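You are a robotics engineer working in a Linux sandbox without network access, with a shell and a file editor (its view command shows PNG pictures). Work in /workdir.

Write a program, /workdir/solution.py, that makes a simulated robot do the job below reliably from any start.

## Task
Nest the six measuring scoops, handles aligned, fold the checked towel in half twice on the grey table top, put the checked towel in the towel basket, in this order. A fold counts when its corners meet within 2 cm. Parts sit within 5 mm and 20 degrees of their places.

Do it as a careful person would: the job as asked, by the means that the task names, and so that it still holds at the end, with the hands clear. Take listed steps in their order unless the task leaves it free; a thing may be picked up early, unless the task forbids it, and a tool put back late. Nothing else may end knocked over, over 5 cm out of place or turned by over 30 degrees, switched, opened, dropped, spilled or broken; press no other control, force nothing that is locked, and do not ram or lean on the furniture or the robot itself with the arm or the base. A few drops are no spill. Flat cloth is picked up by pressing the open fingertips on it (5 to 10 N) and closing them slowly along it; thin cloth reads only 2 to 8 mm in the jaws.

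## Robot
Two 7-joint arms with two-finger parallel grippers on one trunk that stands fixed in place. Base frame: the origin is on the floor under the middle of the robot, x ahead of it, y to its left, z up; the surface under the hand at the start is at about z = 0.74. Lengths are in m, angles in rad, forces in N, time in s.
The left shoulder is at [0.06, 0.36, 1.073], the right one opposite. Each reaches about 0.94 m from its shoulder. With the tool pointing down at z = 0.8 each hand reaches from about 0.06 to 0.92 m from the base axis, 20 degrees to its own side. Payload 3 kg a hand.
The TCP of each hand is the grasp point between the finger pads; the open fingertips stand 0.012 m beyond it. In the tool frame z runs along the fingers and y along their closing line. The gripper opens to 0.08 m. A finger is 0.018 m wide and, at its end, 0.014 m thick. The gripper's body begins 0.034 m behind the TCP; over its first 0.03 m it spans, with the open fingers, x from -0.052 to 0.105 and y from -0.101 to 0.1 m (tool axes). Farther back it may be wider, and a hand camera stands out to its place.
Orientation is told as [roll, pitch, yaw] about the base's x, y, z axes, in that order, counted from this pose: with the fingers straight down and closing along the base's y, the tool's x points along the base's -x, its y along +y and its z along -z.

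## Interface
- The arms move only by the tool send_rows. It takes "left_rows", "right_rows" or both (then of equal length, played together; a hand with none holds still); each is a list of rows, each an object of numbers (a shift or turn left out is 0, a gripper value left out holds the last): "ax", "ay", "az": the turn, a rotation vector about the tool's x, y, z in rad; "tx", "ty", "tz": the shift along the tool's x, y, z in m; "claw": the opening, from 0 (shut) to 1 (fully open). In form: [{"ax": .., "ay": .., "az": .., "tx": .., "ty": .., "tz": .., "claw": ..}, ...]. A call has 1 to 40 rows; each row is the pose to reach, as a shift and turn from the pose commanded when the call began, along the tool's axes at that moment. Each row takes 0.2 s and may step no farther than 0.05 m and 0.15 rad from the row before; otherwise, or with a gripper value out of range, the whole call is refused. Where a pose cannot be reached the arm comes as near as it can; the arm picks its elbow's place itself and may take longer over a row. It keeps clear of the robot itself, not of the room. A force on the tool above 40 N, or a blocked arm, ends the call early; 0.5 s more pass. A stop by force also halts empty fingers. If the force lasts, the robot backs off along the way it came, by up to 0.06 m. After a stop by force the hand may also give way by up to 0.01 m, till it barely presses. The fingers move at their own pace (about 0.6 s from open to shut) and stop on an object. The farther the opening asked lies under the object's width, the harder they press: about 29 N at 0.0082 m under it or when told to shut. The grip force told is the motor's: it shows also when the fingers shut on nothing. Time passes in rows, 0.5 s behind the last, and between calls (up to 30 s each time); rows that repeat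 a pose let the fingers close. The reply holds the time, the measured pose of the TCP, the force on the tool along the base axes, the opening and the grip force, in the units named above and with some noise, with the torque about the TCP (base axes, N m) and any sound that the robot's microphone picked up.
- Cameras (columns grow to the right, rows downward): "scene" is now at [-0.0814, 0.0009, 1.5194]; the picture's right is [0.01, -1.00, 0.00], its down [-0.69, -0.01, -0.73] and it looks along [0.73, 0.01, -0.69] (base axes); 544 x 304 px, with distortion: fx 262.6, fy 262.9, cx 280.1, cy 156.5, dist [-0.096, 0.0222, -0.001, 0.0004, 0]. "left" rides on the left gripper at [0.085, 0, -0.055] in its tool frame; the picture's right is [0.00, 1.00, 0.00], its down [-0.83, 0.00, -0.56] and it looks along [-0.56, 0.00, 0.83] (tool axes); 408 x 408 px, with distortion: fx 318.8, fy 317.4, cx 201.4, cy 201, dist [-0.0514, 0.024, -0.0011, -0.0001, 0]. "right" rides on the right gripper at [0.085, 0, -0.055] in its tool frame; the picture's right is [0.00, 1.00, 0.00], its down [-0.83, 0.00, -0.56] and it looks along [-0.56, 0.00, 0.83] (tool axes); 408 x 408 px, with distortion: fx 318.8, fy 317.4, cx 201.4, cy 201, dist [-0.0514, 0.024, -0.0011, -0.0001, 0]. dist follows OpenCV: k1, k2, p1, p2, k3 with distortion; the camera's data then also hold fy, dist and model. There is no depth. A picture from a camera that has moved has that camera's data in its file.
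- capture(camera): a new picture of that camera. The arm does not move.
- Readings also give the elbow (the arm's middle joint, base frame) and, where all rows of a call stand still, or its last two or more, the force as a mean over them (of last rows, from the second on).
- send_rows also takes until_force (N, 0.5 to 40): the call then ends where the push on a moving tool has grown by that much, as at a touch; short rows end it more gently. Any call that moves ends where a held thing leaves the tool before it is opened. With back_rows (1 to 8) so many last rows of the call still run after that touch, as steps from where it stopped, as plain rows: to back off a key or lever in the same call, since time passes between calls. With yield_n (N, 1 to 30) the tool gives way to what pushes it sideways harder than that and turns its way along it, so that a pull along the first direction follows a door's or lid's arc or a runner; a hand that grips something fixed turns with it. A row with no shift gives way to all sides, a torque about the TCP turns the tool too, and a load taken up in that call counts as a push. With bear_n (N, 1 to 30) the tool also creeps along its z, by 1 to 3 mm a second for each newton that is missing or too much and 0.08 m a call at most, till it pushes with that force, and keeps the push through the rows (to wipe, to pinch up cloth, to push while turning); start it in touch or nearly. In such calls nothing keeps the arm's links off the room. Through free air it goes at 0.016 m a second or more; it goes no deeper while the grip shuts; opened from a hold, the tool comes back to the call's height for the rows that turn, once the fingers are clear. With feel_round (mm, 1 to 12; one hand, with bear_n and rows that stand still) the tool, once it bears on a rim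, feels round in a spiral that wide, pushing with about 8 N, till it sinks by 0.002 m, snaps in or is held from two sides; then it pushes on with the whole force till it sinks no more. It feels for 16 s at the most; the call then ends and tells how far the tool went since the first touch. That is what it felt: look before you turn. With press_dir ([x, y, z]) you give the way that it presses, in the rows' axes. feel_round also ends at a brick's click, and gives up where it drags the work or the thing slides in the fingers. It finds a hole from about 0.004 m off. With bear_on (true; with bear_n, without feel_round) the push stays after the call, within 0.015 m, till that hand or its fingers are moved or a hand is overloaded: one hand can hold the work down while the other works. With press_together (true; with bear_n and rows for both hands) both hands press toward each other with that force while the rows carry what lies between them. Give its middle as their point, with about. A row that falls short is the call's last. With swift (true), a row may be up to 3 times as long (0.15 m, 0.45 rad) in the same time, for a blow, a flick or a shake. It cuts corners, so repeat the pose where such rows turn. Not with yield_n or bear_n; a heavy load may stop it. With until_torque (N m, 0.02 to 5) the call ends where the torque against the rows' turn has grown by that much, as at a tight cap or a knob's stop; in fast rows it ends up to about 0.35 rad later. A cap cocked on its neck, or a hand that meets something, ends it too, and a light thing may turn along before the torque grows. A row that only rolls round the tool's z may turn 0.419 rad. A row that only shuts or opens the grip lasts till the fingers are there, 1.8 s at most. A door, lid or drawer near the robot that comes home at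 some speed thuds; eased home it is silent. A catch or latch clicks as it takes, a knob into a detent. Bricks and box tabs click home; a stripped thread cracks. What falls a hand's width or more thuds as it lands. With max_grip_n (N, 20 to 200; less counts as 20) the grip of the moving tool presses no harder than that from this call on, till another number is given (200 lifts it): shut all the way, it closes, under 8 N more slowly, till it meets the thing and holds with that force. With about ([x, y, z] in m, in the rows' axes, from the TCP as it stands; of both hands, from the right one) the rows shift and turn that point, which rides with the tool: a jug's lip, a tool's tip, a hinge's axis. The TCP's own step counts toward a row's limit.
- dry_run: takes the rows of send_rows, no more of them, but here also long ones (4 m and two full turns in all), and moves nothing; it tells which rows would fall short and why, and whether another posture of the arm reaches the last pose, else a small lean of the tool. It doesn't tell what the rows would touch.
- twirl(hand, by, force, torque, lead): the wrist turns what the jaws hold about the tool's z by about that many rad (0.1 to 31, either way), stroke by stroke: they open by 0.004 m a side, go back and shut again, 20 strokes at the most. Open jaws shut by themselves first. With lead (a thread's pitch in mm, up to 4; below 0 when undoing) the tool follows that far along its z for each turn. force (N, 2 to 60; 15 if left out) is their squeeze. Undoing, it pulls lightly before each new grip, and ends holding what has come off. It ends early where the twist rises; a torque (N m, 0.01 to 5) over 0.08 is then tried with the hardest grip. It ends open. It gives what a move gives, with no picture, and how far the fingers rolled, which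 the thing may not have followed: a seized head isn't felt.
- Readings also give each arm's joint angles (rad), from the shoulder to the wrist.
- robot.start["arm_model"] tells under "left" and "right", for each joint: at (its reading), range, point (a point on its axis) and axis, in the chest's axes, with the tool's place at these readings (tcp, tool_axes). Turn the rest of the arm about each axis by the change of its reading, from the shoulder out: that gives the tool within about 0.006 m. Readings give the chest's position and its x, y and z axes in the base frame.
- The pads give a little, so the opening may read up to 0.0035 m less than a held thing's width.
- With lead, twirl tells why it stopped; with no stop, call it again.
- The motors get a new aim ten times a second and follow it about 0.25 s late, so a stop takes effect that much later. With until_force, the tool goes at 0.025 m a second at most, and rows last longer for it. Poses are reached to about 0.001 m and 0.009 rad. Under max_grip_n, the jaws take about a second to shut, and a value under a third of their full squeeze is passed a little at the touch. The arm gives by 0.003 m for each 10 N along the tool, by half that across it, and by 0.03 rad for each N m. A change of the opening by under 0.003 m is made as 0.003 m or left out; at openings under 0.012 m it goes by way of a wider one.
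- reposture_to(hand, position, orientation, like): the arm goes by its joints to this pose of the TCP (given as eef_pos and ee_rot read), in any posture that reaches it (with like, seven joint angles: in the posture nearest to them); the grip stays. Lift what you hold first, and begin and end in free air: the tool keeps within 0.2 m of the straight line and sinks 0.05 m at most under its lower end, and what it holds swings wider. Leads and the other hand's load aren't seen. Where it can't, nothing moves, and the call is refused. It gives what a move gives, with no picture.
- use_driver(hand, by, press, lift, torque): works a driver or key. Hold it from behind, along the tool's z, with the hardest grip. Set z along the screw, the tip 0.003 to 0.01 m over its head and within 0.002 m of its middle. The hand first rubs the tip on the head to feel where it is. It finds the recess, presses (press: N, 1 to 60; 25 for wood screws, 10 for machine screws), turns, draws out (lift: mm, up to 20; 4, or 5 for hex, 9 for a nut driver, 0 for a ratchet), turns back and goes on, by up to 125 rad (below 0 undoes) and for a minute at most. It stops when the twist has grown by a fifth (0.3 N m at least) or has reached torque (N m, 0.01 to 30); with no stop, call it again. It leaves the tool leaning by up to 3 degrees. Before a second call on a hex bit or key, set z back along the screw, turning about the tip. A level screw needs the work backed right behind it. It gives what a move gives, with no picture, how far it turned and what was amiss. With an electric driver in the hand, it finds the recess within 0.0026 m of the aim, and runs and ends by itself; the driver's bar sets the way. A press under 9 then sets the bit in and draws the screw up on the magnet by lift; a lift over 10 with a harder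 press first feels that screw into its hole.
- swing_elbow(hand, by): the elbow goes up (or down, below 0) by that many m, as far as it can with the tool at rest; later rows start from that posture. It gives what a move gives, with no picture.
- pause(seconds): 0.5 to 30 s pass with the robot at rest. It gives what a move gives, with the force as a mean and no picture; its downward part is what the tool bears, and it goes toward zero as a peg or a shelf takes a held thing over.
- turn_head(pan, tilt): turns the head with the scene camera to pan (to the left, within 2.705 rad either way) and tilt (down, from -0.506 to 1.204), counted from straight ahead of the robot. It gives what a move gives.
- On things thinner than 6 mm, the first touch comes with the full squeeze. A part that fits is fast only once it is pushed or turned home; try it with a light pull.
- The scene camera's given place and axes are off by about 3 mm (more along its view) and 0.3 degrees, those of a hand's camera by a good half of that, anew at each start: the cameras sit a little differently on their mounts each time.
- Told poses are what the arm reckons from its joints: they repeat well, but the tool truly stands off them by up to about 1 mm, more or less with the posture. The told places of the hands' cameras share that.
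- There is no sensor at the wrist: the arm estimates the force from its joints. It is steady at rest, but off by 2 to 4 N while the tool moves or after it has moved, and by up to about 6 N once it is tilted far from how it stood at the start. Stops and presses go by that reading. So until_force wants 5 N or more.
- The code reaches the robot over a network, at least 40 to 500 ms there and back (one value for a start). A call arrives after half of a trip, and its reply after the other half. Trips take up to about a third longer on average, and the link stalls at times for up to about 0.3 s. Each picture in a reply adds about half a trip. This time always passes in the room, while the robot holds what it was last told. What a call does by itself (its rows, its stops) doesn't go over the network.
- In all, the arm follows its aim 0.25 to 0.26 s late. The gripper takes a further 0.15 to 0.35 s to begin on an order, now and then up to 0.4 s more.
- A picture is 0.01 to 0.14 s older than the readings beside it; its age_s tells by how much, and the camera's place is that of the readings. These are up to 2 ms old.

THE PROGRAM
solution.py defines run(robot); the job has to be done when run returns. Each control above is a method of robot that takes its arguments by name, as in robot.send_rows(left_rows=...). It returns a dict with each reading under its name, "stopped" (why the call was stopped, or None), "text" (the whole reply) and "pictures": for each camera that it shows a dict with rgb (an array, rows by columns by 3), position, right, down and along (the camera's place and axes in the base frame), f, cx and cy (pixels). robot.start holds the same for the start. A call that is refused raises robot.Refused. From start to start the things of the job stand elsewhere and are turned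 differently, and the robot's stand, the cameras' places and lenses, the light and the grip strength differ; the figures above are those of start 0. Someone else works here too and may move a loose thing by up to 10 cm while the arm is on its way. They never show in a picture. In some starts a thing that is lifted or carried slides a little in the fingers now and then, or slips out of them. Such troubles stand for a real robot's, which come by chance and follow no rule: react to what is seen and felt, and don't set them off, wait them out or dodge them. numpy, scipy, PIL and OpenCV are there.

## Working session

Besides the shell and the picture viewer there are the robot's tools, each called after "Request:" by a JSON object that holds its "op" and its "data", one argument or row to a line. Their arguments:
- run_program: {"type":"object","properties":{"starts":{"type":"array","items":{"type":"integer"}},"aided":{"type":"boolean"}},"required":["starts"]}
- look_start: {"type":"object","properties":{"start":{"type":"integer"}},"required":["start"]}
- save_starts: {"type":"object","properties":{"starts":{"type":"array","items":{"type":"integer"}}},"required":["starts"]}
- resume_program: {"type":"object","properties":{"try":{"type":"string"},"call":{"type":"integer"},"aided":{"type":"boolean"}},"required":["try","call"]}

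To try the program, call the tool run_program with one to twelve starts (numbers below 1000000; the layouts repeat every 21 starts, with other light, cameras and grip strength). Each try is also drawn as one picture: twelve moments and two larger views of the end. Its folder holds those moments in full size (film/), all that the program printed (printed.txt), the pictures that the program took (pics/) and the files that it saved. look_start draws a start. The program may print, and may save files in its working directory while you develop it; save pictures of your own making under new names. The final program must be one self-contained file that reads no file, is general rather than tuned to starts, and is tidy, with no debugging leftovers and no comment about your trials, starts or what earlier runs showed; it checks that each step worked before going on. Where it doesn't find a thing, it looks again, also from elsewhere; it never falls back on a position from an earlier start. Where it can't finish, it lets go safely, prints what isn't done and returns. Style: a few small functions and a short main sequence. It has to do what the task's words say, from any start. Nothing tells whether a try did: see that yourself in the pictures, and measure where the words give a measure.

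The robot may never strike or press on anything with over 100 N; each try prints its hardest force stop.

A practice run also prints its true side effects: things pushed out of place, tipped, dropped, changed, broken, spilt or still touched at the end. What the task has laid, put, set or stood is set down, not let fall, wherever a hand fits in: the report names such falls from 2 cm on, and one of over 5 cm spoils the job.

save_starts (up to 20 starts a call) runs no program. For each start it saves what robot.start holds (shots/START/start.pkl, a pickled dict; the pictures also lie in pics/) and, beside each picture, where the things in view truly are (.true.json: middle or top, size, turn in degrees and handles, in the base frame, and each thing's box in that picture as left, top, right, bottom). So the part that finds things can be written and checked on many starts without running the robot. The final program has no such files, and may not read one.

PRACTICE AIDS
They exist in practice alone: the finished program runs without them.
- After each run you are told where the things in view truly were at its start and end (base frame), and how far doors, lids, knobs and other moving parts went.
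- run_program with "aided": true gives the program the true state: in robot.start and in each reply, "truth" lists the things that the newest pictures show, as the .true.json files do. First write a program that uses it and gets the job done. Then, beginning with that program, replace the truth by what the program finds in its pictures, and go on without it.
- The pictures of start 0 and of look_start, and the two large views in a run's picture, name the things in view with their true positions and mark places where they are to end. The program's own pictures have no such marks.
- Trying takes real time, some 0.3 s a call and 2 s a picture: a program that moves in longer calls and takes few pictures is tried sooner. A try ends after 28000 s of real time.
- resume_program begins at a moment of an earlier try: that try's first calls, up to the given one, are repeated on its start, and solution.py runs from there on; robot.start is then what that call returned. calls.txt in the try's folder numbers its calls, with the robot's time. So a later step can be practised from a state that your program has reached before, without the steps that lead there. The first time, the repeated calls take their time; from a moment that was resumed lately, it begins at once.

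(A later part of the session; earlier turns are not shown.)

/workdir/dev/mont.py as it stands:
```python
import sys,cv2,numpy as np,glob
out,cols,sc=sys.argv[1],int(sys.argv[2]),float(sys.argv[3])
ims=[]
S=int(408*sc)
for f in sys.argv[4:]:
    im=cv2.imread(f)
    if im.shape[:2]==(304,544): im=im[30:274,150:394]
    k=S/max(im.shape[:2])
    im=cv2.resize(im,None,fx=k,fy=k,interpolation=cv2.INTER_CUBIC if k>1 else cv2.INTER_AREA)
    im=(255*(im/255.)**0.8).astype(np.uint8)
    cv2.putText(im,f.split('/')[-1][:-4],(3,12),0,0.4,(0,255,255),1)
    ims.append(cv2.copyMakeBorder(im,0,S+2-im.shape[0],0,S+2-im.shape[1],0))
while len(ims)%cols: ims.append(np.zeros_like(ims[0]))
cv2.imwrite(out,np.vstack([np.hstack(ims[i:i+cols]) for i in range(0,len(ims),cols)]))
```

Request:
{"op": "run_program", "data": {
  "starts": [0,1,3,5,6,7,9,13],
  "aided": true
}}

```text
start 0: the program ran to its end; ended at 83 s after 43 calls; force stops 0; side effects: none; picture: runs/014_start0/film.png
truly, at the start (base frame, m): orange measuring scoop middle [0.735, 0.281, 0.769], turned 90.0 degrees; yellow measuring scoop middle [0.835, 0.276, 0.769], turned 90.0 degrees; purple measuring scoop middle [0.785, 0.358, 0.769], turned -90.0 degrees; red measuring scoop middle [0.677, 0.362, 0.769], turned -90.0 degrees; blue measuring scoop middle [0.589, 0.373, 0.768], turned -90.0 degrees; checked towel middle [0.725, -0.074, 0.741], its own corners [[0.55, 0.135, 0.741], [0.577, -0.287, 0.741], [0.893, -0.277, 0.741], [0.866, 0.145, 0.742]], 100% lying open; grey table top top [0.78, -0.06, 0.74], turned -90.0 degrees; towel basket top [0.723, -0.44, 0.744], turned -90.0 degrees; teal measuring scoop middle [0.625, 0.285, 0.769], turned 90.0 degrees; door lever middle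 [0.389, 0.622, 1.021], turned to -0.0 degrees (shut 0.0, open 40.0); draining tray middle [0.723, 0.315, 0.747], turned -90.0 degrees
truly, at the end (base frame, m): orange measuring scoop middle [0.735, 0.281, 0.769], turned 90.0 degrees; yellow measuring scoop middle [0.835, 0.276, 0.769], turned 90.0 degrees; red measuring scoop middle [0.677, 0.362, 0.769], turned -90.0 degrees; blue measuring scoop middle [0.589, 0.373, 0.768], turned -90.0 degrees; checked towel middle [0.668, -0.011, 0.745], its own corners [[0.777, 0.054, 0.741], [0.772, 0.052, 0.743], [0.78, 0.061, 0.744], [0.751, 0.075, 0.741]], 29% lying open; grey table top top [0.78, -0.06, 0.74], turned -90.0 degrees; towel basket top [0.723, -0.44, 0.744], turned -90.0 degrees; teal measuring scoop middle [0.625, 0.285, 0.769], turned 90.0 degrees; draining tray middle [0.723, 0.315, 0.747], turned -90.0 degrees; door lever middle [0.389, 0.622, 1.021], turned to -0.0 degrees (shut 0.0, open 40.0)
truly, parts that move: door lever turns from 0 (shut) to 40 (open) degrees: -0 at the start, -0 to -0 on the way, -0 at the end
, 0.004, -1.548], 'F', [-1.1, -0.8, 0.3], 'w', 0.0034)
    towel [[0.757, 0.157, 0.775], [0.752, -0.265, 0.77], [0.76, -0.278, 0.771], [0.762, 0.145, 0.771]] 0.913 0.1 d03 14 d12 15 d01 422 d23 423 d02 435 d13 410 {}
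   fold1 towel [[0.711, 0.156, 0.741], [0.712, -0.266, 0.741], [0.717, -0.278, 0.742], [0.72, 0.145, 0.743]] 0.757 0.52 d03 14 d12 13 d01 422 d23 423 d02 434 d13 411 {}
   turned towel [[0.558, 0.082, 0.741], [0.961, -0.041, 0.741], [0.974, -0.04, 0.743], [0.571, 0.087, 0.743]] 0.758 0.52 d03 14 d12 13 d01 421 d23 423 d02 434 d13 410 {}
levelled t=52.9 ('l', [0.7575, -0.0074, 0.7556], [0.002, -0.119, -1.867], 'F', [2.2, 0.9, 6.9], 'w', 0.0799) ('r', [0.7241, -0.1129, 0.7551], [-0.002, -0.126, 1.267], 'F', [0.7, 2.0, 9.1], 'w', 0.0797)
pinched t=62.0 ('l', [0.7573, -0.0072, 0.7559], [0.004, -0.122, -1.876], 'F', [0.6, -0.7, 7.9], 'w', 0.0045) ('r', [0.7244, -0.1131, 0.7551], [-0.002, -0.121, 1.271], 'F', [0.4, 2.5, 7.6], 'w', 0.0035)
    towel [[0.591, 0.075, 0.741], [0.931, -0.038, 0.741], [0.941, -0.032, 0.743], [0.61, 0.081, 0.743]] 0.774 0.44 d03 20 d12 12 d01 358 d23 350 d02 366 d13 342 {}
lift3 t=63.6 ('l', [0.7569, -0.0072, 0.78], [-0.002, -0.124, -1.876], 'F', [-0.4, -1.5, -0.5], 'w', 0.0045) ('r', [0.7238, -0.1131, 0.7805], [0.0, -0.119, 1.269], 'F', [2.0, 3.4, 0.8], 'w', 0.0035)
up t=67.7 ('l', [0.8097, 0.0255, 0.9606], [0.257, -0.121, -1.604], 'F', [-0.9, -1.4, -0.2], 'w', 0.0043) ('r', [0.81, -0.0851, 0.961], [-0.25, -0.117, 1.604], 'F', [-2.1, 0.8, 0.8], 'w', 0.0035)
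    towel [[0.805, 0.061, 0.763], [0.818, 0.056, 0.776], [0.823, 0.064, 0.773], [0.801, 0.076, 0.783]] 0.978 0.06 d03 25 d12 10 d01 19 d23 27 d02 21 d13 27 {}
down t=72.4 ('l', [0.5939, 0.0255, 0.7663], [0.222, -0.115, -1.595], 'F', [1.0, -1.9, 1.8], 'w', 0.0045) ('r', [0.5952, -0.0854, 0.7651], [-0.223, -0.112, 1.595], 'F', [-0.1, 3.2, 4.8], 'w', 0.0036)
    towel [[0.777, 0.054, 0.741], [0.772, 0.052, 0.743], [0.779, 0.061, 0.744], [0.75, 0.075, 0.741]] 0.784 0.25 d03 34 d12 11 d01 6 d23 32 d02 8 d13 32 {}
   fold2 towel [[0.777, 0.054, 0.741], [0.772, 0.052, 0.743], [0.78, 0.061, 0.744], [0.751, 0.075, 0.741]] 0.768 0.29 d03 33 d12 12 d01 6 d23 32 d02 8 d13 31 {}
{'name': 'checked towel', 'centre': [0.668, -0.011, 0.745], 'corners': [[0.572, -0.09, 0.758], [0.777, -0.088, 0.762], [0.78, 0.061, 0.744], [0.559, 0.073, 0.741]], 'top_z': 0.768, 'own_corners': [[0.777, 0.054, 0.741], [0.772, 0.052, 0.743], [0.78, 0.061, 0.744], [0.751, 0.075, 0.741]], 'lies_open': 0.29}

start 1: the program ran to its end; ended at 95 s after 43 calls; force stops 0; side effects: none; picture: runs/014_start1/film.png
truly, at the start (base frame, m): orange measuring scoop middle [0.735, 0.231, 0.769], turned 90.0 degrees; yellow measuring scoop middle [0.835, 0.226, 0.769], turned 90.0 degrees; purple measuring scoop middle [0.785, 0.308, 0.769], turned -90.0 degrees; red measuring scoop middle [0.677, 0.312, 0.769], turned -90.0 degrees; blue measuring scoop middle [0.589, 0.323, 0.768], turned -90.0 degrees; checked towel middle [0.723, -0.104, 0.741], its own corners [[0.556, 0.112, 0.741], [0.567, -0.311, 0.741], [0.883, -0.314, 0.741], [0.872, 0.11, 0.742]], 100% lying open; grey table top top [0.78, -0.11, 0.74], turned -90.0 degrees; towel basket top [0.723, -0.49, 0.744], turned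 -90.0 degrees; teal measuring scoop middle [0.625, 0.235, 0.769], turned 90.0 degrees; door lever middle [0.389, 0.572, 1.021], turned to -0.0 degrees (shut 0.0, open 40.0); draining tray middle [0.723, 0.265, 0.747], turned -90.0 degrees
truly, at the end (base frame, m): orange measuring scoop middle [0.735, 0.231, 0.769], turned 90.0 degrees; yellow measuring scoop middle [0.835, 0.226, 0.769], turned 90.0 degrees; red measuring scoop middle [0.677, 0.312, 0.769], turned -90.0 degrees; blue measuring scoop middle [0.589, 0.323, 0.768], turned -90.0 degrees; checked towel middle [0.664, -0.062, 0.747], its own corners [[0.709, -0.007, 0.741], [0.772, -0.002, 0.741], [0.776, 0.012, 0.741], [0.72, 0.012, 0.741]], 28% lying open; grey table top top [0.78, -0.11, 0.74], turned -90.0 degrees; towel basket top [0.723, -0.49, 0.744], turned -90.0 degrees; teal measuring scoop middle [0.625, 0.235, 0.769], turned 90.0 degrees; door lever middle [0.389, 0.572, 1.021], turned to -0.0 degrees (shut 0.0, open 40.0); draining tray middle [0.723, 0.265, 0.747], turned -90.0 degrees
truly, parts that move: door lever turns from 0 (shut) to 40 (open) degrees: -0 at the start, -0 to -0 on the way, -0 at the end
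.708, -0.33, 0.742], [0.712, 0.094, 0.743]] 0.757 0.52 d03 14 d12 15 d01 421 d23 424 d02 435 d13 410 {}
   turned towel [[0.529, -0.008, 0.741], [0.951, -0.002, 0.741], [0.962, 0.004, 0.743], [0.54, 0.0, 0.743]] 0.758 0.52 d03 14 d12 13 d01 422 d23 422 d02 433 d13 411 {}
levelled t=61.9 ('l', [0.7463, -0.0381, 0.7551], [0.002, -0.117, -1.562], 'F', [-0.2, -0.1, 7.8], 'w', 0.0797) ('r', [0.7475, -0.1428, 0.7547], [-0.002, -0.12, 1.581], 'F', [-1.4, 1.7, 7.1], 'w', 0.0799)
pinched t=71.8 ('l', [0.7462, -0.0385, 0.7551], [0.002, -0.124, -1.558], 'F', [-1.4, 0.2, 8.2], 'w', 0.0038) ('r', [0.7477, -0.1429, 0.7546], [0.0, -0.122, 1.581], 'F', [-1.0, 1.1, 8.7], 'w', 0.0041)
    towel [[0.566, -0.006, 0.741], [0.918, -0.002, 0.741], [0.927, 0.005, 0.743], [0.578, 0.002, 0.743]] 0.775 0.43 d03 15 d12 12 d01 352 d23 349 d02 361 d13 340 {}
STOP send_rows stopped in row 1 (left hand): the arm was blocked (arm near the other arm); the commanded pose is now the measured one
lift3 t=73.9 ('l', [0.7462, -0.0386, 0.7556], [0.004, -0.124, -1.56], 'F', [0.1, -0.4, 1.8], 'w', 0.0038) ('r', [0.7475, -0.1426, 0.7549], [0.0, -0.122, 1.583], 'F', [-0.4, 1.1, 0.0], 'w', 0.0041)
STOP send_rows stopped in row 1 (left hand): the arm was blocked (arm near the other arm); the commanded pose is now the measured one
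up t=77.6 ('l', [0.7467, -0.0393, 0.9251], [0.004, -0.124, -1.56], 'F', [-2.0, -0.3, -0.9], 'w', 0.0038) ('r', [0.7479, -0.1429, 0.9243], [0.0, -0.122, 1.583], 'F', [-1.8, 0.6, 0.0], 'w', 0.0041)
    towel [[0.718, -0.013, 0.741], [0.777, -0.009, 0.741], [0.779, 0.004, 0.741], [0.727, 0.007, 0.748]] 0.942 0.09 d03 23 d12 13 d01 59 d23 53 d02 63 d13 53 {}
down t=82.2 ('l', [0.5949, -0.0274, 0.7656], [0.216, -0.115, -1.594], 'F', [-1.2, -1.3, 0.1], 'w', 0.0038) ('r', [0.595, -0.1317, 0.7649], [-0.218, -0.119, 1.595], 'F', [-0.9, 2.0, 1.5], 'w', 0.0041)
    towel [[0.709, -0.007, 0.741], [0.772, -0.003, 0.741], [0.776, 0.012, 0.741], [0.721, 0.012, 0.741]] 0.788 0.24 d03 22 d12 16 d01 63 d23 55 d02 70 d13 53 {}
   fold2 towel [[0.709, -0.007, 0.741], [0.772, -0.002, 0.741], [0.776, 0.012, 0.741], [0.72, 0.012, 0.741]] 0.774 0.28 d03 22 d12 15 d01 63 d23 56 d02 70 d13 54 {}
{'name': 'checked towel', 'centre': [0.664, -0.062, 0.747], 'corners': [[0.77, -0.144, 0.748], [0.776, 0.012, 0.741], [0.563, 0.028, 0.752], [0.562, -0.136, 0.748]], 'top_z': 0.774, 'own_corners': [[0.709, -0.007, 0.741], [0.772, -0.002, 0.741], [0.776, 0.012, 0.741], [0.72, 0.012, 0.741]], 'lies_open': 0.28}

start 3: the program ran to its end; ended at 85 s after 43 calls; force stops 0; side effects: none; picture: runs/014_start3/film.png
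truly, at the start (base frame, m): orange measuring scoop middle [0.735, 0.281, 0.769], turned 90.0 degrees; yellow measuring scoop middle [0.835, 0.276, 0.769], turned 90.0 degrees; purple measuring scoop middle [0.785, 0.358, 0.769], turned -90.0 degrees; red measuring scoop middle [0.677, 0.362, 0.769], turned -90.0 degrees; blue measuring scoop middle [0.589, 0.373, 0.768], turned -90.0 degrees; checked towel middle [0.726, -0.04, 0.741], its own corners [[0.548, 0.167, 0.741], [0.581, -0.255, 0.741], [0.897, -0.241, 0.741], [0.864, 0.181, 0.742]], 100% lying open; grey table top top [0.78, -0.06, 0.74], turned -90.0 degrees; towel basket top [0.723, -0.44, 0.744], turned -90.0 degrees; teal measuring scoop middle [0.625, 0.285, 0.769], turned 90.0 degrees; door lever middle [0.389, 0.622, 1.021], turned to -0.0 degrees (shut 0.0, open 40.0); draining tray middle [0.723, 0.315, 0.747], turned -90.0 degrees
truly, at the end (base frame, m): orange measuring scoop middle [0.735, 0.281, 0.769], turned 90.0 degrees; yellow measuring scoop middle [0.835, 0.276, 0.769], turned 90.0 degrees; red measuring scoop middle [0.677, 0.362, 0.769], turned -90.0 degrees; blue measuring scoop middle [0.589, 0.373, 0.768], turned -90.0 degrees; checked towel middle [0.671, -0.016, 0.744], its own corners [[0.785, 0.033, 0.741], [0.787, 0.037, 0.742], [0.785, 0.064, 0.741], [0.753, 0.059, 0.741]], 29% lying open; grey table top top [0.78, -0.06, 0.74], turned -90.0 degrees; towel basket top [0.723, -0.44, 0.744], turned -90.0 degrees; teal measuring scoop middle [0.625, 0.285, 0.769], turned 90.0 degrees; draining tray middle [0.723, 0.315, 0.747], turned -90.0 degrees; door lever middle [0.389, 0.622, 1.021], turned to -0.0 degrees (shut 0.0, open 40.0)
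truly, parts that move: door lever turns from 0 (shut) to 40 (open) degrees: -0 at the start, -0 to -0 on the way, -0 at the end
, -1.551], 'F', [-1.8, 0.1, -2.1], 'w', 0.0031)
    towel [[0.755, 0.156, 0.773], [0.754, -0.265, 0.773], [0.764, -0.278, 0.772], [0.757, 0.144, 0.77]] 0.913 0.08 d03 13 d12 16 d01 421 d23 422 d02 434 d13 409 {}
   fold1 towel [[0.711, 0.156, 0.741], [0.712, -0.264, 0.741], [0.717, -0.278, 0.741], [0.72, 0.145, 0.743]] 0.758 0.52 d03 14 d12 15 d01 420 d23 423 d02 434 d13 409 {}
   turned towel [[0.527, 0.039, 0.741], [0.949, 0.046, 0.741], [0.961, 0.052, 0.742], [0.538, 0.048, 0.743]] 0.758 0.53 d03 14 d12 13 d01 422 d23 423 d02 434 d13 411 {}
levelled t=53.1 ('l', [0.7445, 0.0156, 0.7556], [0.002, -0.122, -1.563], 'F', [1.0, -1.0, 7.4], 'w', 0.0649) ('r', [0.7461, -0.0946, 0.7542], [0.0, -0.12, 1.583], 'F', [-0.2, -0.7, 8.1], 'w', 0.0644)
pinched t=61.7 ('l', [0.7448, 0.0154, 0.7556], [0.002, -0.12, -1.56], 'F', [-0.2, 0.1, 8.8], 'w', 0.0083) ('r', [0.7457, -0.095, 0.7542], [-0.007, -0.124, 1.585], 'F', [-2.0, -0.9, 8.2], 'w', 0.0037)
    towel [[0.549, 0.031, 0.741], [0.926, 0.042, 0.741], [0.935, 0.05, 0.743], [0.564, 0.043, 0.743]] 0.776 0.45 d03 19 d12 12 d01 377 d23 371 d02 386 d13 362 {}
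lift3 t=63.9 ('l', [0.7439, 0.0156, 0.7796], [-0.002, -0.119, -1.559], 'F', [-0.2, -0.9, -1.3], 'w', 0.0078) ('r', [0.7446, -0.0963, 0.7781], [-0.003, -0.124, 1.583], 'F', [1.0, -1.1, -2.7], 'w', 0.0036)
up t=68.0 ('l', [0.8096, 0.0253, 0.961], [0.246, -0.115, -1.599], 'F', [-0.5, 0.0, 0.3], 'w', 0.0078) ('r', [0.8101, -0.0851, 0.9606], [-0.248, -0.113, 1.597], 'F', [-1.5, -0.1, -1.7], 'w', 0.0036)
    towel [[0.818, 0.035, 0.746], [0.826, 0.042, 0.75], [0.829, 0.067, 0.762], [0.811, 0.058, 0.766]] 0.973 0.07 d03 31 d12 28 d01 11 d23 21 d02 37 d13 27 {}
down t=73.1 ('l', [0.5892, 0.0255, 0.7648], [0.231, -0.115, -1.592], 'F', [-0.7, -0.7, 2.6], 'w', 0.0078) ('r', [0.5874, -0.0848, 0.7652], [-0.225, -0.117, 1.6], 'F', [1.4, -0.5, 0.1], 'w', 0.0036)
    towel [[0.785, 0.033, 0.741], [0.788, 0.04, 0.742], [0.786, 0.067, 0.741], [0.753, 0.059, 0.741]] 0.783 0.27 d03 41 d12 27 d01 8 d23 34 d02 34 d13 40 {}
   fold2 towel [[0.785, 0.033, 0.741], [0.787, 0.037, 0.742], [0.785, 0.064, 0.741], [0.753, 0.059, 0.741]] 0.762 0.29 d03 41 d12 27 d01 5 d23 32 d02 31 d13 41 {}
{'name': 'checked towel', 'centre': [0.671, -0.016, 0.744], 'corners': [[0.78, -0.098, 0.758], [0.785, 0.064, 0.741], [0.561, 0.077, 0.744], [0.568, -0.087, 0.748]], 'top_z': 0.762, 'own_corners': [[0.785, 0.033, 0.741], [0.787, 0.037, 0.742], [0.785, 0.064, 0.741], [0.753, 0.059, 0.741]], 'lies_open': 0.29}

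start 5: the program ran to its end; ended at 85 s after 43 calls; force stops 0; side effects: none; picture: runs/014_start5/film.png
truly, at the start (base frame, m): orange measuring scoop middle [0.735, 0.281, 0.769], turned 90.0 degrees; yellow measuring scoop middle [0.835, 0.276, 0.769], turned 90.0 degrees; purple measuring scoop middle [0.785, 0.358, 0.769], turned -90.0 degrees; red measuring scoop middle [0.677, 0.362, 0.769], turned -90.0 degrees; blue measuring scoop middle [0.589, 0.373, 0.768], turned -90.0 degrees; checked towel middle [0.777, -0.064, 0.741], its own corners [[0.618, 0.157, 0.741], [0.614, -0.266, 0.741], [0.93, -0.279, 0.741], [0.933, 0.145, 0.742]], 100% lying open; grey table top top [0.78, -0.06, 0.74], turned -90.0 degrees; towel basket top [0.723, -0.44, 0.744], turned -90.0 degrees; door lever middle [0.389, 0.622, 1.021], turned to -0.0 degrees (shut 0.0, open 40.0); teal measuring scoop middle [0.625, 0.285, 0.769], turned 90.0 degrees; draining tray middle [0.723, 0.315, 0.747], turned -90.0 degrees
truly, at the end (base frame, m): orange measuring scoop middle [0.735, 0.281, 0.769], turned 90.0 degrees; yellow measuring scoop middle [0.835, 0.276, 0.769], turned 90.0 degrees; red measuring scoop middle [0.677, 0.362, 0.769], turned -90.0 degrees; blue measuring scoop middle [0.589, 0.373, 0.768], turned -90.0 degrees; checked towel middle [0.674, -0.028, 0.746], its own corners [[0.733, -0.009, 0.741], [0.811, -0.03, 0.741], [0.783, 0.056, 0.741], [0.76, 0.024, 0.741]], 31% lying open; grey table top top [0.78, -0.06, 0.74], turned -90.0 degrees; towel basket top [0.723, -0.44, 0.744], turned -90.0 degrees; teal measuring scoop middle [0.625, 0.285, 0.769], turned 90.0 degrees; draining tray middle [0.723, 0.315, 0.747],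 turned -90.0 degrees; door lever middle [0.389, 0.622, 1.021], turned to -0.0 degrees (shut 0.0, open 40.0)
truly, parts that move: door lever turns from 0 (shut) to 40 (open) degrees: -0 at the start, -0 to -0 on the way, -0 at the end
 0.145, 0.769]] 0.913 0.11 d03 29 d12 16 d01 411 d23 423 d02 421 d13 413 {}
   fold1 towel [[0.74, 0.138, 0.741], [0.671, -0.265, 0.741], [0.708, -0.272, 0.741], [0.712, 0.144, 0.743]] 0.766 0.5 d03 29 d12 38 d01 409 d23 416 d02 411 d13 411 {}
   turned towel [[0.541, 0.059, 0.741], [0.953, 0.025, 0.741], [0.956, 0.065, 0.741], [0.539, 0.032, 0.743]] 0.767 0.49 d03 27 d12 40 d01 413 d23 418 d02 415 d13 414 {}
levelled t=53.3 ('l', [0.7477, 0.0145, 0.7553], [-0.002, -0.122, -1.571], 'F', [-0.2, -2.0, 8.2], 'w', 0.0648) ('r', [0.7475, -0.096, 0.7535], [0.003, -0.121, 1.564], 'F', [0.4, 1.9, 7.6], 'w', 0.0648)
pinched t=61.8 ('l', [0.7468, 0.0143, 0.7554], [0.004, -0.117, -1.572], 'F', [-1.6, 0.0, 7.2], 'w', 0.0078) ('r', [0.748, -0.0959, 0.7538], [-0.01, -0.126, 1.576], 'F', [-1.7, 2.2, 9.2], 'w', 0.0024)
    towel [[0.564, 0.051, 0.741], [0.93, 0.028, 0.741], [0.922, 0.071, 0.741], [0.565, 0.024, 0.743]] 0.775 0.44 d03 27 d12 44 d01 367 d23 360 d02 359 d13 365 {}
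STOP send_rows stopped in row 1 (left hand): the arm was blocked (arm near the other arm); the commanded pose is now the measured one
lift3 t=63.4 ('l', [0.7466, 0.0141, 0.7558], [0.0, -0.116, -1.572], 'F', [-1.6, -0.1, 1.9], 'w', 0.0076) ('r', [0.7484, -0.0959, 0.7542], [-0.009, -0.124, 1.574], 'F', [-0.9, 1.2, 1.0], 'w', 0.0024)
up t=67.5 ('l', [0.8096, 0.0241, 0.96], [0.253, -0.115, -1.606], 'F', [-2.9, -2.6, -1.2], 'w', 0.0076) ('r', [0.8101, -0.085, 0.9602], [-0.253, -0.122, 1.597], 'F', [-0.9, 1.8, -1.2], 'w', 0.0024)
    towel [[0.785, 0.011, 0.741], [0.82, -0.006, 0.741], [0.823, 0.056, 0.759], [0.804, 0.026, 0.763]] 0.976 0.07 d03 33 d12 65 d01 39 d23 36 d02 62 d13 42 {}
down t=72.7 ('l', [0.5881, 0.0248, 0.7645], [0.227, -0.117, -1.595], 'F', [-1.9, 0.0, 2.0], 'w', 0.0076) ('r', [0.5883, -0.0863, 0.7649], [-0.222, -0.115, 1.601], 'F', [0.0, -0.1, 0.2], 'w', 0.0024)
    towel [[0.733, -0.009, 0.741], [0.811, -0.029, 0.741], [0.781, 0.057, 0.741], [0.76, 0.024, 0.741]] 0.781 0.28 d03 43 d12 91 d01 81 d23 39 d02 82 d13 74 {}
   fold2 towel [[0.733, -0.009, 0.741], [0.811, -0.03, 0.741], [0.783, 0.056, 0.741], [0.76, 0.024, 0.741]] 0.768 0.31 d03 43 d12 90 d01 81 d23 39 d02 82 d13 74 {}
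{'name': 'checked towel', 'centre': [0.674, -0.028, 0.746], 'corners': [[0.777, -0.121, 0.753], [0.783, 0.056, 0.741], [0.571, 0.072, 0.741], [0.561, -0.078, 0.762]], 'top_z': 0.768, 'own_corners': [[0.733, -0.009, 0.741], [0.811, -0.03, 0.741], [0.783, 0.056, 0.741], [0.76, 0.024, 0.741]], 'lies_open': 0.31}

start 6: the program ran to its end; ended at 92 s after 43 calls; force stops 0; side effects: none; picture: runs/014_start6/film.png
truly, at the start (base frame, m): orange measuring scoop middle [0.735, 0.331, 0.769], turned 90.0 degrees; yellow measuring scoop middle [0.835, 0.326, 0.769], turned 90.0 degrees; purple measuring scoop middle [0.785, 0.408, 0.769], turned -90.0 degrees; red measuring scoop middle [0.677, 0.412, 0.769], turned -90.0 degrees; blue measuring scoop middle [0.589, 0.423, 0.768], turned -90.0 degrees; checked towel middle [0.699, -0.012, 0.741], its own corners [[0.515, 0.189, 0.741], [0.561, -0.232, 0.741], [0.876, -0.207, 0.741], [0.83, 0.213, 0.742]], 100% lying open; grey table top top [0.78, -0.01, 0.74], turned -90.0 degrees; towel basket top [0.723, -0.39, 0.744], turned -90.0 degrees; door lever middle [0.389, 0.672, 1.021], turned to -0.0 degrees (shut 0.0, open 40.0); teal measuring scoop middle [0.625, 0.335, 0.769], turned 90.0 degrees; draining tray middle [0.723, 0.365, 0.747], turned -90.0 degrees; door middle [0.1, 0.672, 0.999], turned to 0.0 degrees (shut 0.0, open 100.0)
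truly, at the end (base frame, m): orange measuring scoop middle [0.735, 0.331, 0.769], turned 90.0 degrees; yellow measuring scoop middle [0.835, 0.326, 0.769], turned 90.0 degrees; red measuring scoop middle [0.677, 0.412, 0.769], turned -90.0 degrees; blue measuring scoop middle [0.589, 0.423, 0.768], turned -90.0 degrees; checked towel middle [0.663, 0.022, 0.747], its own corners [[0.767, 0.074, 0.741], [0.776, 0.072, 0.741], [0.778, 0.098, 0.741], [0.744, 0.103, 0.741]], 28% lying open; grey table top top [0.78, -0.01, 0.74], turned -90.0 degrees; towel basket top [0.723, -0.39, 0.744], turned -90.0 degrees; teal measuring scoop middle [0.625, 0.335, 0.769], turned 90.0 degrees; draining tray middle [0.723, 0.365, 0.747], turned -90.0 degrees; door lever middle [0.389, 0.672, 1.021], turned to -0.0 degrees (shut 0.0, open 40.0)
truly, parts that move: door lever turns from 0 (shut) to 40 (open) degrees: -0 at the start, -0 to -0 on the way, -0 at the end; door turns from 0 (shut) to 100 (open) degrees: 0 at the start, 0 to 0 on the way, 0 at the end
.002, -0.002, -1.552], 'F', [-1.1, -1.1, -1.6], 'w', 0.0034)
    towel [[0.749, 0.206, 0.773], [0.751, -0.216, 0.771], [0.762, -0.228, 0.772], [0.752, 0.195, 0.769]] 0.913 0.09 d03 12 d12 16 d01 422 d23 423 d02 434 d13 411 {}
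   fold1 towel [[0.711, 0.207, 0.741], [0.713, -0.213, 0.741], [0.718, -0.226, 0.742], [0.72, 0.197, 0.743]] 0.758 0.52 d03 14 d12 14 d01 420 d23 423 d02 433 d13 410 {}
   turned towel [[0.531, 0.07, 0.741], [0.953, 0.069, 0.741], [0.964, 0.076, 0.743], [0.541, 0.079, 0.743]] 0.758 0.52 d03 14 d12 13 d01 422 d23 423 d02 433 d13 412 {}
levelled t=58.4 ('l', [0.7472, 0.0369, 0.7557], [0.002, -0.126, -1.579], 'F', [0.3, 1.3, 7.6], 'w', 0.08) ('r', [0.7468, -0.0677, 0.7542], [0.0, -0.122, 1.564], 'F', [-0.3, 0.9, 6.7], 'w', 0.0798)
pinched t=66.8 ('l', [0.7469, 0.0363, 0.7556], [0.001, -0.112, -1.58], 'F', [-1.1, 2.1, 8.1], 'w', 0.0054) ('r', [0.7467, -0.0675, 0.7543], [-0.003, -0.122, 1.564], 'F', [-1.2, -0.4, 8.8], 'w', 0.0072)
    towel [[0.567, 0.071, 0.741], [0.917, 0.074, 0.741], [0.927, 0.081, 0.743], [0.578, 0.08, 0.743]] 0.776 0.43 d03 14 d12 12 d01 350 d23 349 d02 360 d13 339 {}
lift3 t=69.5 ('l', [0.7467, 0.0376, 0.7818], [0.0, -0.112, -1.58], 'F', [-0.2, 1.6, -0.9], 'w', 0.0051) ('r', [0.746, -0.0684, 0.7783], [0.0, -0.121, 1.564], 'F', [0.1, -0.6, -1.1], 'w', 0.0035)
up t=73.9 ('l', [0.8104, 0.0521, 0.9598], [0.248, -0.117, -1.594], 'F', [0.6, 3.1, 1.5], 'w', 0.0051) ('r', [0.8106, -0.0517, 0.9613], [-0.253, -0.113, 1.604], 'F', [-1.5, 0.3, -0.8], 'w', 0.0034)
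    towel [[0.825, 0.085, 0.763], [0.83, 0.076, 0.767], [0.832, 0.089, 0.768], [0.812, 0.098, 0.78]] 0.976 0.08 d03 25 d12 13 d01 11 d23 25 d02 9 d13 31 {}
down t=79.2 ('l', [0.5945, 0.0512, 0.7644], [0.223, -0.117, -1.597], 'F', [-0.4, 1.6, 0.4], 'w', 0.0051) ('r', [0.5953, -0.0518, 0.7642], [-0.225, -0.119, 1.597], 'F', [1.2, 1.2, 0.0], 'w', 0.0034)
    towel [[0.766, 0.075, 0.741], [0.775, 0.072, 0.741], [0.778, 0.098, 0.741], [0.744, 0.103, 0.741]] 0.782 0.25 d03 36 d12 26 d01 9 d23 34 d02 26 d13 44 {}
   fold2 towel [[0.767, 0.074, 0.741], [0.776, 0.072, 0.741], [0.778, 0.098, 0.741], [0.744, 0.103, 0.741]] 0.765 0.28 d03 37 d12 26 d01 9 d23 34 d02 26 d13 45 {}
{'name': 'checked towel', 'centre': [0.663, 0.022, 0.747], 'corners': [[0.773, -0.066, 0.746], [0.778, 0.098, 0.741], [0.56, 0.111, 0.756], [0.564, -0.055, 0.751]], 'top_z': 0.765, 'own_corners': [[0.767, 0.074, 0.741], [0.776, 0.072, 0.741], [0.778, 0.098, 0.741], [0.744, 0.103, 0.741]], 'lies_open': 0.28}

start 7: the program ran to its end; ended at 90 s after 43 calls; force stops 0; side effects: none; picture: runs/014_start7/film.png
truly, at the start (base frame, m): orange measuring scoop middle [0.735, 0.381, 0.769], turned 90.0 degrees; yellow measuring scoop middle [0.835, 0.377, 0.769], turned 90.0 degrees; purple measuring scoop middle [0.785, 0.458, 0.769], turned -90.0 degrees; red measuring scoop middle [0.677, 0.462, 0.769], turned -90.0 degrees; blue measuring scoop middle [0.589, 0.473, 0.768], turned -90.0 degrees; checked towel middle [0.706, 0.058, 0.741], its own corners [[0.524, 0.261, 0.741], [0.566, -0.16, 0.741], [0.881, -0.139, 0.741], [0.839, 0.282, 0.742]], 100% lying open; grey table top top [0.78, 0.04, 0.74], turned -90.0 degrees; towel basket top [0.723, -0.34, 0.744], turned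 -90.0 degrees; teal measuring scoop middle [0.625, 0.386, 0.769], turned 90.0 degrees; towel basket middle [0.723, -0.34, 0.76], turned -90.0 degrees; door lever middle [0.389, 0.722, 1.021], turned to -0.0 degrees (shut 0.0, open 40.0); draining tray middle [0.723, 0.415, 0.747], turned -90.0 degrees
truly, at the end (base frame, m): orange measuring scoop middle [0.735, 0.381, 0.769], turned 90.0 degrees; red measuring scoop middle [0.677, 0.462, 0.769], turned -90.0 degrees; blue measuring scoop middle [0.589, 0.473, 0.768], turned -90.0 degrees; checked towel middle [0.664, 0.027, 0.744], its own corners [[0.77, 0.105, 0.741], [0.77, 0.086, 0.743], [0.77, 0.108, 0.742], [0.743, 0.113, 0.741]], 28% lying open; grey table top top [0.78, 0.04, 0.74], turned -90.0 degrees; towel basket top [0.723, -0.34, 0.744], turned -90.0 degrees; teal measuring scoop middle [0.625, 0.386, 0.769], turned 90.0 degrees; draining tray middle [0.723, 0.415, 0.747], turned -90.0 degrees; towel basket middle [0.723, -0.34, 0.76], turned -90.0 degrees; door lever middle [0.389, 0.722, 1.021], turned to -0.0 degrees (shut 0.0, open 40.0)
truly, parts that move: door lever turns from 0 (shut) to 40 (open) degrees: -0 at the start, -0 to -0 on the way, -0 at the end
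03], [-0.002, 0.0, -1.548], 'F', [-0.8, 0.9, -0.5], 'w', 0.0025)
    towel [[0.764, 0.257, 0.758], [0.759, -0.165, 0.756], [0.762, -0.177, 0.756], [0.766, 0.246, 0.754]] 0.913 0.08 d03 12 d12 12 d01 422 d23 423 d02 434 d13 411 {}
   fold1 towel [[0.712, 0.256, 0.741], [0.715, -0.165, 0.741], [0.72, -0.178, 0.742], [0.722, 0.245, 0.743]] 0.755 0.53 d03 15 d12 14 d01 421 d23 423 d02 434 d13 410 {}
   turned towel [[0.527, 0.08, 0.741], [0.948, 0.09, 0.741], [0.962, 0.095, 0.742], [0.539, 0.089, 0.743]] 0.756 0.54 d03 15 d12 15 d01 421 d23 423 d02 435 d13 409 {}
levelled t=57.7 ('l', [0.7451, 0.0572, 0.7554], [0.002, -0.119, -1.555], 'F', [2.3, -2.2, 8.5], 'w', 0.0795) ('r', [0.7471, -0.0529, 0.7546], [0.0, -0.121, 1.586], 'F', [1.0, 0.9, 7.3], 'w', 0.0797)
pinched t=66.5 ('l', [0.7446, 0.0574, 0.7556], [-0.002, -0.118, -1.553], 'F', [0.5, -0.6, 7.7], 'w', 0.0069) ('r', [0.7475, -0.0531, 0.7546], [-0.002, -0.12, 1.593], 'F', [0.5, 1.0, 7.8], 'w', 0.0035)
    towel [[0.563, 0.084, 0.741], [0.916, 0.087, 0.741], [0.925, 0.094, 0.743], [0.576, 0.094, 0.743]] 0.773 0.44 d03 17 d12 12 d01 353 d23 349 d02 362 d13 340 {}
lift3 t=68.4 ('l', [0.744, 0.0583, 0.7801], [-0.005, -0.119, -1.553], 'F', [1.3, -0.9, -3.1], 'w', 0.0066) ('r', [0.7458, -0.0533, 0.7782], [0.003, -0.119, 1.594], 'F', [0.5, 2.3, 0.3], 'w', 0.0035)
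up t=73.0 ('l', [0.8107, 0.0657, 0.9595], [0.251, -0.113, -1.601], 'F', [-0.1, -1.1, -1.3], 'w', 0.0037) ('r', [0.8092, -0.0457, 0.9598], [-0.253, -0.117, 1.599], 'F', [-0.7, 1.4, -0.4], 'w', 0.0035)
    towel [[0.817, 0.1, 0.762], [0.821, 0.08, 0.766], [0.823, 0.1, 0.77], [0.811, 0.111, 0.779]] 0.98 0.06 d03 21 d12 20 d01 21 d23 19 d02 10 d13 35 {}
down t=77.9 ('l', [0.5947, 0.0635, 0.7674], [0.227, -0.121, -1.595], 'F', [-0.8, 0.1, 3.4], 'w', 0.0037) ('r', [0.5952, -0.045, 0.7657], [-0.22, -0.113, 1.593], 'F', [0.3, 1.3, 0.5], 'w', 0.0035)
    towel [[0.771, 0.104, 0.741], [0.771, 0.086, 0.743], [0.771, 0.107, 0.742], [0.744, 0.112, 0.741]] 0.787 0.25 d03 28 d12 21 d01 18 d23 27 d02 3 d13 38 {}
   fold2 towel [[0.77, 0.105, 0.741], [0.77, 0.086, 0.743], [0.77, 0.108, 0.742], [0.743, 0.113, 0.741]] 0.766 0.28 d03 28 d12 22 d01 19 d23 27 d02 3 d13 38 {}
{'name': 'checked towel', 'centre': [0.664, 0.027, 0.744], 'corners': [[0.571, -0.056, 0.756], [0.774, -0.057, 0.742], [0.77, 0.108, 0.742], [0.551, 0.108, 0.743]], 'top_z': 0.766, 'own_corners': [[0.77, 0.105, 0.741], [0.77, 0.086, 0.743], [0.77, 0.108, 0.742], [0.743, 0.113, 0.741]], 'lies_open': 0.28}

start 9: the program ran to its end; ended at 84 s after 43 calls; force stops 0; side effects: none; picture: runs/014_start9/film.png
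truly, at the start (base frame, m): orange measuring scoop middle [0.735, 0.331, 0.769], turned 90.0 degrees; yellow measuring scoop middle [0.835, 0.326, 0.769], turned 90.0 degrees; purple measuring scoop middle [0.785, 0.408, 0.769], turned -90.0 degrees; red measuring scoop middle [0.677, 0.412, 0.769], turned -90.0 degrees; blue measuring scoop middle [0.589, 0.423, 0.768], turned -90.0 degrees; checked towel middle [0.691, 0.009, 0.741], its own corners [[0.515, 0.217, 0.741], [0.544, -0.205, 0.741], [0.86, -0.193, 0.741], [0.831, 0.229, 0.742]], 100% lying open; grey table top top [0.78, -0.01, 0.74], turned -90.0 degrees; towel basket top [0.723, -0.39, 0.744], turned -90.0 degrees; door lever middle [0.389, 0.672, 1.021], turned to -0.0 degrees (shut 0.0, open 40.0); teal measuring scoop middle [0.625, 0.335, 0.769], turned 90.0 degrees; draining tray middle [0.723, 0.365, 0.747], turned -90.0 degrees; towel basket middle [0.723, -0.39, 0.76], turned -90.0 degrees
truly, at the end (base frame, m): orange measuring scoop middle [0.735, 0.331, 0.769], turned 90.0 degrees; yellow measuring scoop middle [0.835, 0.326, 0.769], turned 90.0 degrees; red measuring scoop middle [0.677, 0.412, 0.769], turned -90.0 degrees; blue measuring scoop middle [0.589, 0.423, 0.768], turned -90.0 degrees; checked towel middle [0.669, 0.018, 0.745], its own corners [[0.779, 0.089, 0.741], [0.78, 0.069, 0.742], [0.783, 0.084, 0.742], [0.751, 0.096, 0.741]], 29% lying open; grey table top top [0.78, -0.01, 0.74], turned -90.0 degrees; towel basket top [0.723, -0.39, 0.744], turned -90.0 degrees; teal measuring scoop middle [0.625, 0.335, 0.769], turned 90.0 degrees; draining tray middle [0.723, 0.365, 0.747], turned -90.0 degrees; door lever middle [0.389, 0.672, 1.021], turned to -0.0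 degrees (shut 0.0, open 40.0)
truly, parts that move: door lever turns from 0 (shut) to 40 (open) degrees: -0 at the start, -0 to -0 on the way, -0 at the end
15], [0.004, 0.0, -1.55], 'F', [0.0, 2.4, -0.5], 'w', 0.0042)
    towel [[0.763, 0.207, 0.772], [0.768, -0.215, 0.772], [0.779, -0.228, 0.775], [0.767, 0.195, 0.769]] 0.914 0.12 d03 13 d12 17 d01 422 d23 423 d02 435 d13 410 {}
   fold1 towel [[0.705, 0.207, 0.741], [0.705, -0.213, 0.741], [0.709, -0.227, 0.742], [0.713, 0.196, 0.743]] 0.758 0.51 d03 14 d12 15 d01 420 d23 423 d02 434 d13 409 {}
   turned towel [[0.529, 0.07, 0.741], [0.951, 0.072, 0.741], [0.962, 0.077, 0.742], [0.54, 0.078, 0.743]] 0.758 0.52 d03 14 d12 12 d01 422 d23 422 d02 433 d13 411 {}
levelled t=53.5 ('l', [0.7459, 0.0436, 0.7562], [0.0, -0.124, -1.568], 'F', [-0.2, -1.5, 7.2], 'w', 0.08) ('r', [0.7465, -0.0664, 0.7543], [0.0, -0.12, 1.576], 'F', [-0.4, 1.8, 8.4], 'w', 0.0796)
pinched t=62.6 ('l', [0.7455, 0.0437, 0.756], [0.0, -0.113, -1.565], 'F', [-1.0, -0.4, 7.8], 'w', 0.0072) ('r', [0.7467, -0.0673, 0.7544], [-0.005, -0.125, 1.565], 'F', [-0.7, 1.3, 8.4], 'w', 0.0072)
    towel [[0.564, 0.071, 0.741], [0.913, 0.081, 0.741], [0.924, 0.088, 0.743], [0.576, 0.079, 0.743]] 0.773 0.44 d03 15 d12 13 d01 349 d23 348 d02 360 d13 337 {}
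lift3 t=64.4 ('l', [0.7447, 0.0441, 0.781], [-0.002, -0.113, -1.565], 'F', [0.9, 0.4, -0.4], 'w', 0.007) ('r', [0.7452, -0.0673, 0.7802], [-0.002, -0.126, 1.565], 'F', [0.7, 1.2, -0.3], 'w', 0.0034)
up t=68.3 ('l', [0.8096, 0.055, 0.9604], [0.25, -0.119, -1.604], 'F', [-1.8, 1.3, -0.6], 'w', 0.0069) ('r', [0.8097, -0.0549, 0.9597], [-0.253, -0.117, 1.601], 'F', [-0.3, 0.8, 0.9], 'w', 0.0034)
    towel [[0.822, 0.093, 0.761], [0.826, 0.071, 0.765], [0.829, 0.079, 0.764], [0.816, 0.094, 0.78]] 0.977 0.07 d03 20 d12 9 d01 23 d23 25 d02 16 d13 29 {}
down t=73.2 ('l', [0.5953, 0.0556, 0.7649], [0.223, -0.119, -1.599], 'F', [-0.9, 0.8, 0.7], 'w', 0.0069) ('r', [0.5951, -0.0561, 0.7656], [-0.22, -0.115, 1.602], 'F', [0.7, 2.6, 2.1], 'w', 0.0034)
    towel [[0.779, 0.089, 0.741], [0.779, 0.069, 0.742], [0.782, 0.084, 0.742], [0.751, 0.096, 0.741]] 0.784 0.26 d03 29 d12 15 d01 20 d23 33 d02 6 d13 39 {}
   fold2 towel [[0.779, 0.089, 0.741], [0.78, 0.069, 0.742], [0.783, 0.084, 0.742], [0.751, 0.096, 0.741]] 0.764 0.29 d03 29 d12 15 d01 20 d23 34 d02 6 d13 40 {}
{'name': 'checked towel', 'centre': [0.669, 0.018, 0.745], 'corners': [[0.574, -0.061, 0.76], [0.776, -0.069, 0.741], [0.779, 0.089, 0.741], [0.562, 0.106, 0.751]], 'top_z': 0.764, 'own_corners': [[0.779, 0.089, 0.741], [0.78, 0.069, 0.742], [0.783, 0.084, 0.742], [0.751, 0.096, 0.741]], 'lies_open': 0.29}

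start 13: the program ran to its end; ended at 86 s after 43 calls; force stops 0; side effects: none; picture: runs/014_start13/film.png
truly, at the start (base frame, m): orange measuring scoop middle [0.735, 0.281, 0.769], turned 90.0 degrees; yellow measuring scoop middle [0.835, 0.277, 0.769], turned 90.0 degrees; purple measuring scoop middle [0.785, 0.358, 0.769], turned -90.0 degrees; red measuring scoop middle [0.677, 0.362, 0.769], turned -90.0 degrees; blue measuring scoop middle [0.589, 0.373, 0.768], turned -90.0 degrees; checked towel middle [0.713, -0.083, 0.741], its own corners [[0.537, 0.126, 0.741], [0.566, -0.297, 0.741], [0.882, -0.285, 0.741], [0.853, 0.137, 0.742]], 100% lying open; grey table top top [0.78, -0.06, 0.74], turned -90.0 degrees; towel basket top [0.723, -0.44, 0.744], turned -90.0 degrees; teal measuring scoop middle [0.625, 0.286, 0.769], turned 90.0 degrees; draining tray middle [0.723, 0.315, 0.747], turned -90.0 degrees; door lever middle [0.389, 0.622, 1.021], turned to -0.0 degrees (shut 0.0, open 40.0)
truly, at the end (base frame, m): orange measuring scoop middle [0.735, 0.281, 0.769], turned 90.0 degrees; yellow measuring scoop middle [0.835, 0.277, 0.769], turned 90.0 degrees; red measuring scoop middle [0.677, 0.362, 0.769], turned -90.0 degrees; blue measuring scoop middle [0.589, 0.373, 0.768], turned -90.0 degrees; checked towel middle [0.669, -0.01, 0.745], its own corners [[0.779, 0.06, 0.741], [0.778, 0.042, 0.742], [0.777, 0.065, 0.741], [0.749, 0.074, 0.741]], 29% lying open; grey table top top [0.78, -0.06, 0.74], turned -90.0 degrees; towel basket top [0.723, -0.44, 0.744], turned -90.0 degrees; teal measuring scoop middle [0.625, 0.286, 0.769], turned 90.0 degrees; draining tray middle [0.723, 0.315, 0.747],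 turned -90.0 degrees; door lever middle [0.389, 0.622, 1.021], turned to -0.0 degrees (shut 0.0, open 40.0)
truly, parts that move: door lever turns from 0 (shut) to 40 (open) degrees: -0 at the start, -0 to -0 on the way, -0 at the end
0.005, -0.003, -1.545], 'F', [0.2, 0.2, 0.4], 'w', 0.0032)
    towel [[0.771, 0.158, 0.774], [0.765, -0.265, 0.771], [0.77, -0.277, 0.772], [0.772, 0.146, 0.77]] 0.913 0.11 d03 13 d12 13 d01 423 d23 423 d02 435 d13 411 {}
   fold1 towel [[0.71, 0.157, 0.741], [0.715, -0.263, 0.741], [0.719, -0.277, 0.741], [0.719, 0.146, 0.743]] 0.758 0.52 d03 14 d12 15 d01 420 d23 423 d02 434 d13 409 {}
   turned towel [[0.527, 0.04, 0.741], [0.949, 0.043, 0.741], [0.96, 0.049, 0.742], [0.537, 0.049, 0.743]] 0.758 0.53 d03 14 d12 13 d01 422 d23 423 d02 433 d13 412 {}
levelled t=59.9 ('l', [0.7436, 0.0093, 0.7551], [0.002, -0.118, -1.564], 'F', [1.1, 0.8, 8.0], 'w', 0.0496) ('r', [0.7445, -0.0963, 0.7547], [-0.002, -0.124, 1.571], 'F', [-2.1, 2.3, 9.3], 'w', 0.05)
pinched t=62.9 ('l', [0.7442, 0.0088, 0.7552], [0.002, -0.122, -1.568], 'F', [0.8, -0.6, 7.2], 'w', 0.0034) ('r', [0.7446, -0.0967, 0.7547], [0.0, -0.115, 1.578], 'F', [-1.6, -0.4, 8.4], 'w', 0.0042)
    towel [[0.548, 0.04, 0.741], [0.929, 0.046, 0.741], [0.938, 0.054, 0.743], [0.562, 0.051, 0.743]] 0.77 0.47 d03 18 d12 12 d01 381 d23 376 d02 390 d13 367 {}
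lift3 t=65.2 ('l', [0.743, 0.0095, 0.7799], [-0.004, -0.121, -1.567], 'F', [0.7, 0.6, -0.4], 'w', 0.0034) ('r', [0.7433, -0.0974, 0.7791], [0.005, -0.114, 1.576], 'F', [-0.8, 0.1, -1.3], 'w', 0.0042)
up t=69.2 ('l', [0.8096, 0.0226, 0.9608], [0.249, -0.115, -1.598], 'F', [-0.6, 0.2, 0.2], 'w', 0.0034) ('r', [0.8105, -0.0829, 0.9607], [-0.25, -0.119, 1.599], 'F', [-0.6, 0.3, -0.5], 'w', 0.0042)
    towel [[0.818, 0.065, 0.748], [0.831, 0.046, 0.753], [0.834, 0.068, 0.76], [0.802, 0.077, 0.768]] 0.972 0.06 d03 28 d12 23 d01 24 d23 34 d02 20 d13 45 {}
down t=74.6 ('l', [0.5815, 0.0226, 0.7654], [0.221, -0.12, -1.599], 'F', [-0.4, -0.4, 2.3], 'w', 0.0034) ('r', [0.5798, -0.0824, 0.7644], [-0.23, -0.119, 1.595], 'F', [-0.9, 0.9, 1.2], 'w', 0.0042)
    towel [[0.779, 0.06, 0.741], [0.778, 0.042, 0.742], [0.777, 0.065, 0.741], [0.749, 0.074, 0.741]] 0.777 0.27 d03 33 d12 23 d01 18 d23 29 d02 5 d13 43 {}
   fold2 towel [[0.779, 0.06, 0.741], [0.778, 0.042, 0.742], [0.777, 0.065, 0.741], [0.749, 0.074, 0.741]] 0.769 0.29 d03 33 d12 23 d01 18 d23 29 d02 5 d13 43 {}
{'name': 'checked towel', 'centre': [0.669, -0.01, 0.745], 'corners': [[0.572, -0.089, 0.756], [0.777, -0.093, 0.756], [0.777, 0.065, 0.741], [0.556, 0.078, 0.747]], 'top_z': 0.769, 'own_corners': [[0.779, 0.06, 0.741], [0.778, 0.042, 0.742], [0.777, 0.065, 0.741], [0.749, 0.074, 0.741]], 'lies_open': 0.29}
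```

```bash
cd /workdir && ls runs
```

```text
002_start1
004_start2
005_start0
006_start0
007_start0
008_start0
009_start0
010_start0
011_start0
012_start0
013_start0
013_start21
014_start0
014_start1
014_start13
014_start3
014_start5
014_start6
014_start7
014_start9
```

```bash
cd /workdir && ls runs/014_start0/pics | grep png | tr '\n' ' '; python3 dev/mont.py dev/m.png 4 0.85 $(for s in 0 9 7; do ls runs/014_start$s/pics/*.png | grep -v /000_ | tail -9 | sed -n '1p;3p;4p;9p'; done); for s in 0 1 3 5 6 7 9 13; do echo == $s; grep -E "VARIANT|pinched|lift3|^up|STOP" runs/014_start$s/printed.txt | head -5 | sed -E "s/\('([lr])', \[[^]]*\], \[[^]]*\], 'F', \[[^]]*\], /\1 /g"; done
```

```text
000_left.png 000_right.png 000_scene.png 009_left.png 010_right.png 013_scene.png 019_scene.png 020_right.png 027_left.png 028_right.png 036_left.png 037_right.png 042_scene.png 044_left.png 051_scene.png 052_right.png == 0
VARIANT 0.08 0.08 0.03 1
pinched t=17.8 l 'w', 0.0046) r 'w', 0.0064)
lift3 t=20.2 l 'w', 0.0043) r 'w', 0.0034)
up t=22.7 l 'w', 0.0043) r 'w', 0.0034)
pinched t=62.0 l 'w', 0.0045) r 'w', 0.0035)
== 1
VARIANT 0.065 0.08 0.036 2
pinched t=18.4 l 'w', 0.0038) r 'w', 0.0035)
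lift3 t=21.3 l 'w', 0.0038) r 'w', 0.0035)
up t=24.2 l 'w', 0.0038) r 'w', 0.0035)
pinched t=71.8 l 'w', 0.0038) r 'w', 0.0041)
== 3
VARIANT 0.08 0.065 0.03 3
pinched t=14.3 l 'w', 0.0032) r 'w', 0.0031)
lift3 t=16.7 l 'w', 0.0032) r 'w', 0.0031)
up t=19.4 l 'w', 0.0032) r 'w', 0.0031)
pinched t=61.7 l 'w', 0.0083) r 'w', 0.0037)
== 5
VARIANT 0.065 0.065 0.03 4
pinched t=14.2 l 'w', 0.0024) r 'w', 0.003)
lift3 t=16.7 l 'w', 0.0024) r 'w', 0.003)
up t=19.1 l 'w', 0.0024) r 'w', 0.003)
pinched t=61.8 l 'w', 0.0078) r 'w', 0.0024)
== 6
VARIANT 0.08 0.08 0.036 2
pinched t=15.7 l 'w', 0.0038) r 'w', 0.0035)
lift3 t=18.4 l 'w', 0.0038) r 'w', 0.0034)
up t=21.9 l 'w', 0.0038) r 'w', 0.0034)
pinched t=66.8 l 'w', 0.0054) r 'w', 0.0072)
== 7
VARIANT 0.05 0.08 0.03 3
pinched t=21.1 l 'w', 0.0028) r 'w', 0.0026)
lift3 t=23.1 l 'w', 0.0027) r 'w', 0.0025)
up t=25.9 l 'w', 0.0027) r 'w', 0.0025)
pinched t=66.5 l 'w', 0.0069) r 'w', 0.0035)
== 9
VARIANT 0.065 0.08 0.03 1
pinched t=17.2 l 'w', 0.004) r 'w', 0.0042)
lift3 t=19.1 l 'w', 0.004) r 'w', 0.0042)
up t=22.1 l 'w', 0.004) r 'w', 0.0042)
pinched t=62.6 l 'w', 0.0072) r 'w', 0.0072)
== 13
VARIANT 0.08 0.05 0.036 4
pinched t=19.9 l 'w', 0.0034) r 'w', 0.0059)
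lift3 t=22.1 l 'w', 0.0034) r 'w', 0.0032)
up t=25.0 l 'w', 0.0034) r 'w', 0.0032)
pinched t=62.9 l 'w', 0.0034) r 'w', 0.0042)
```

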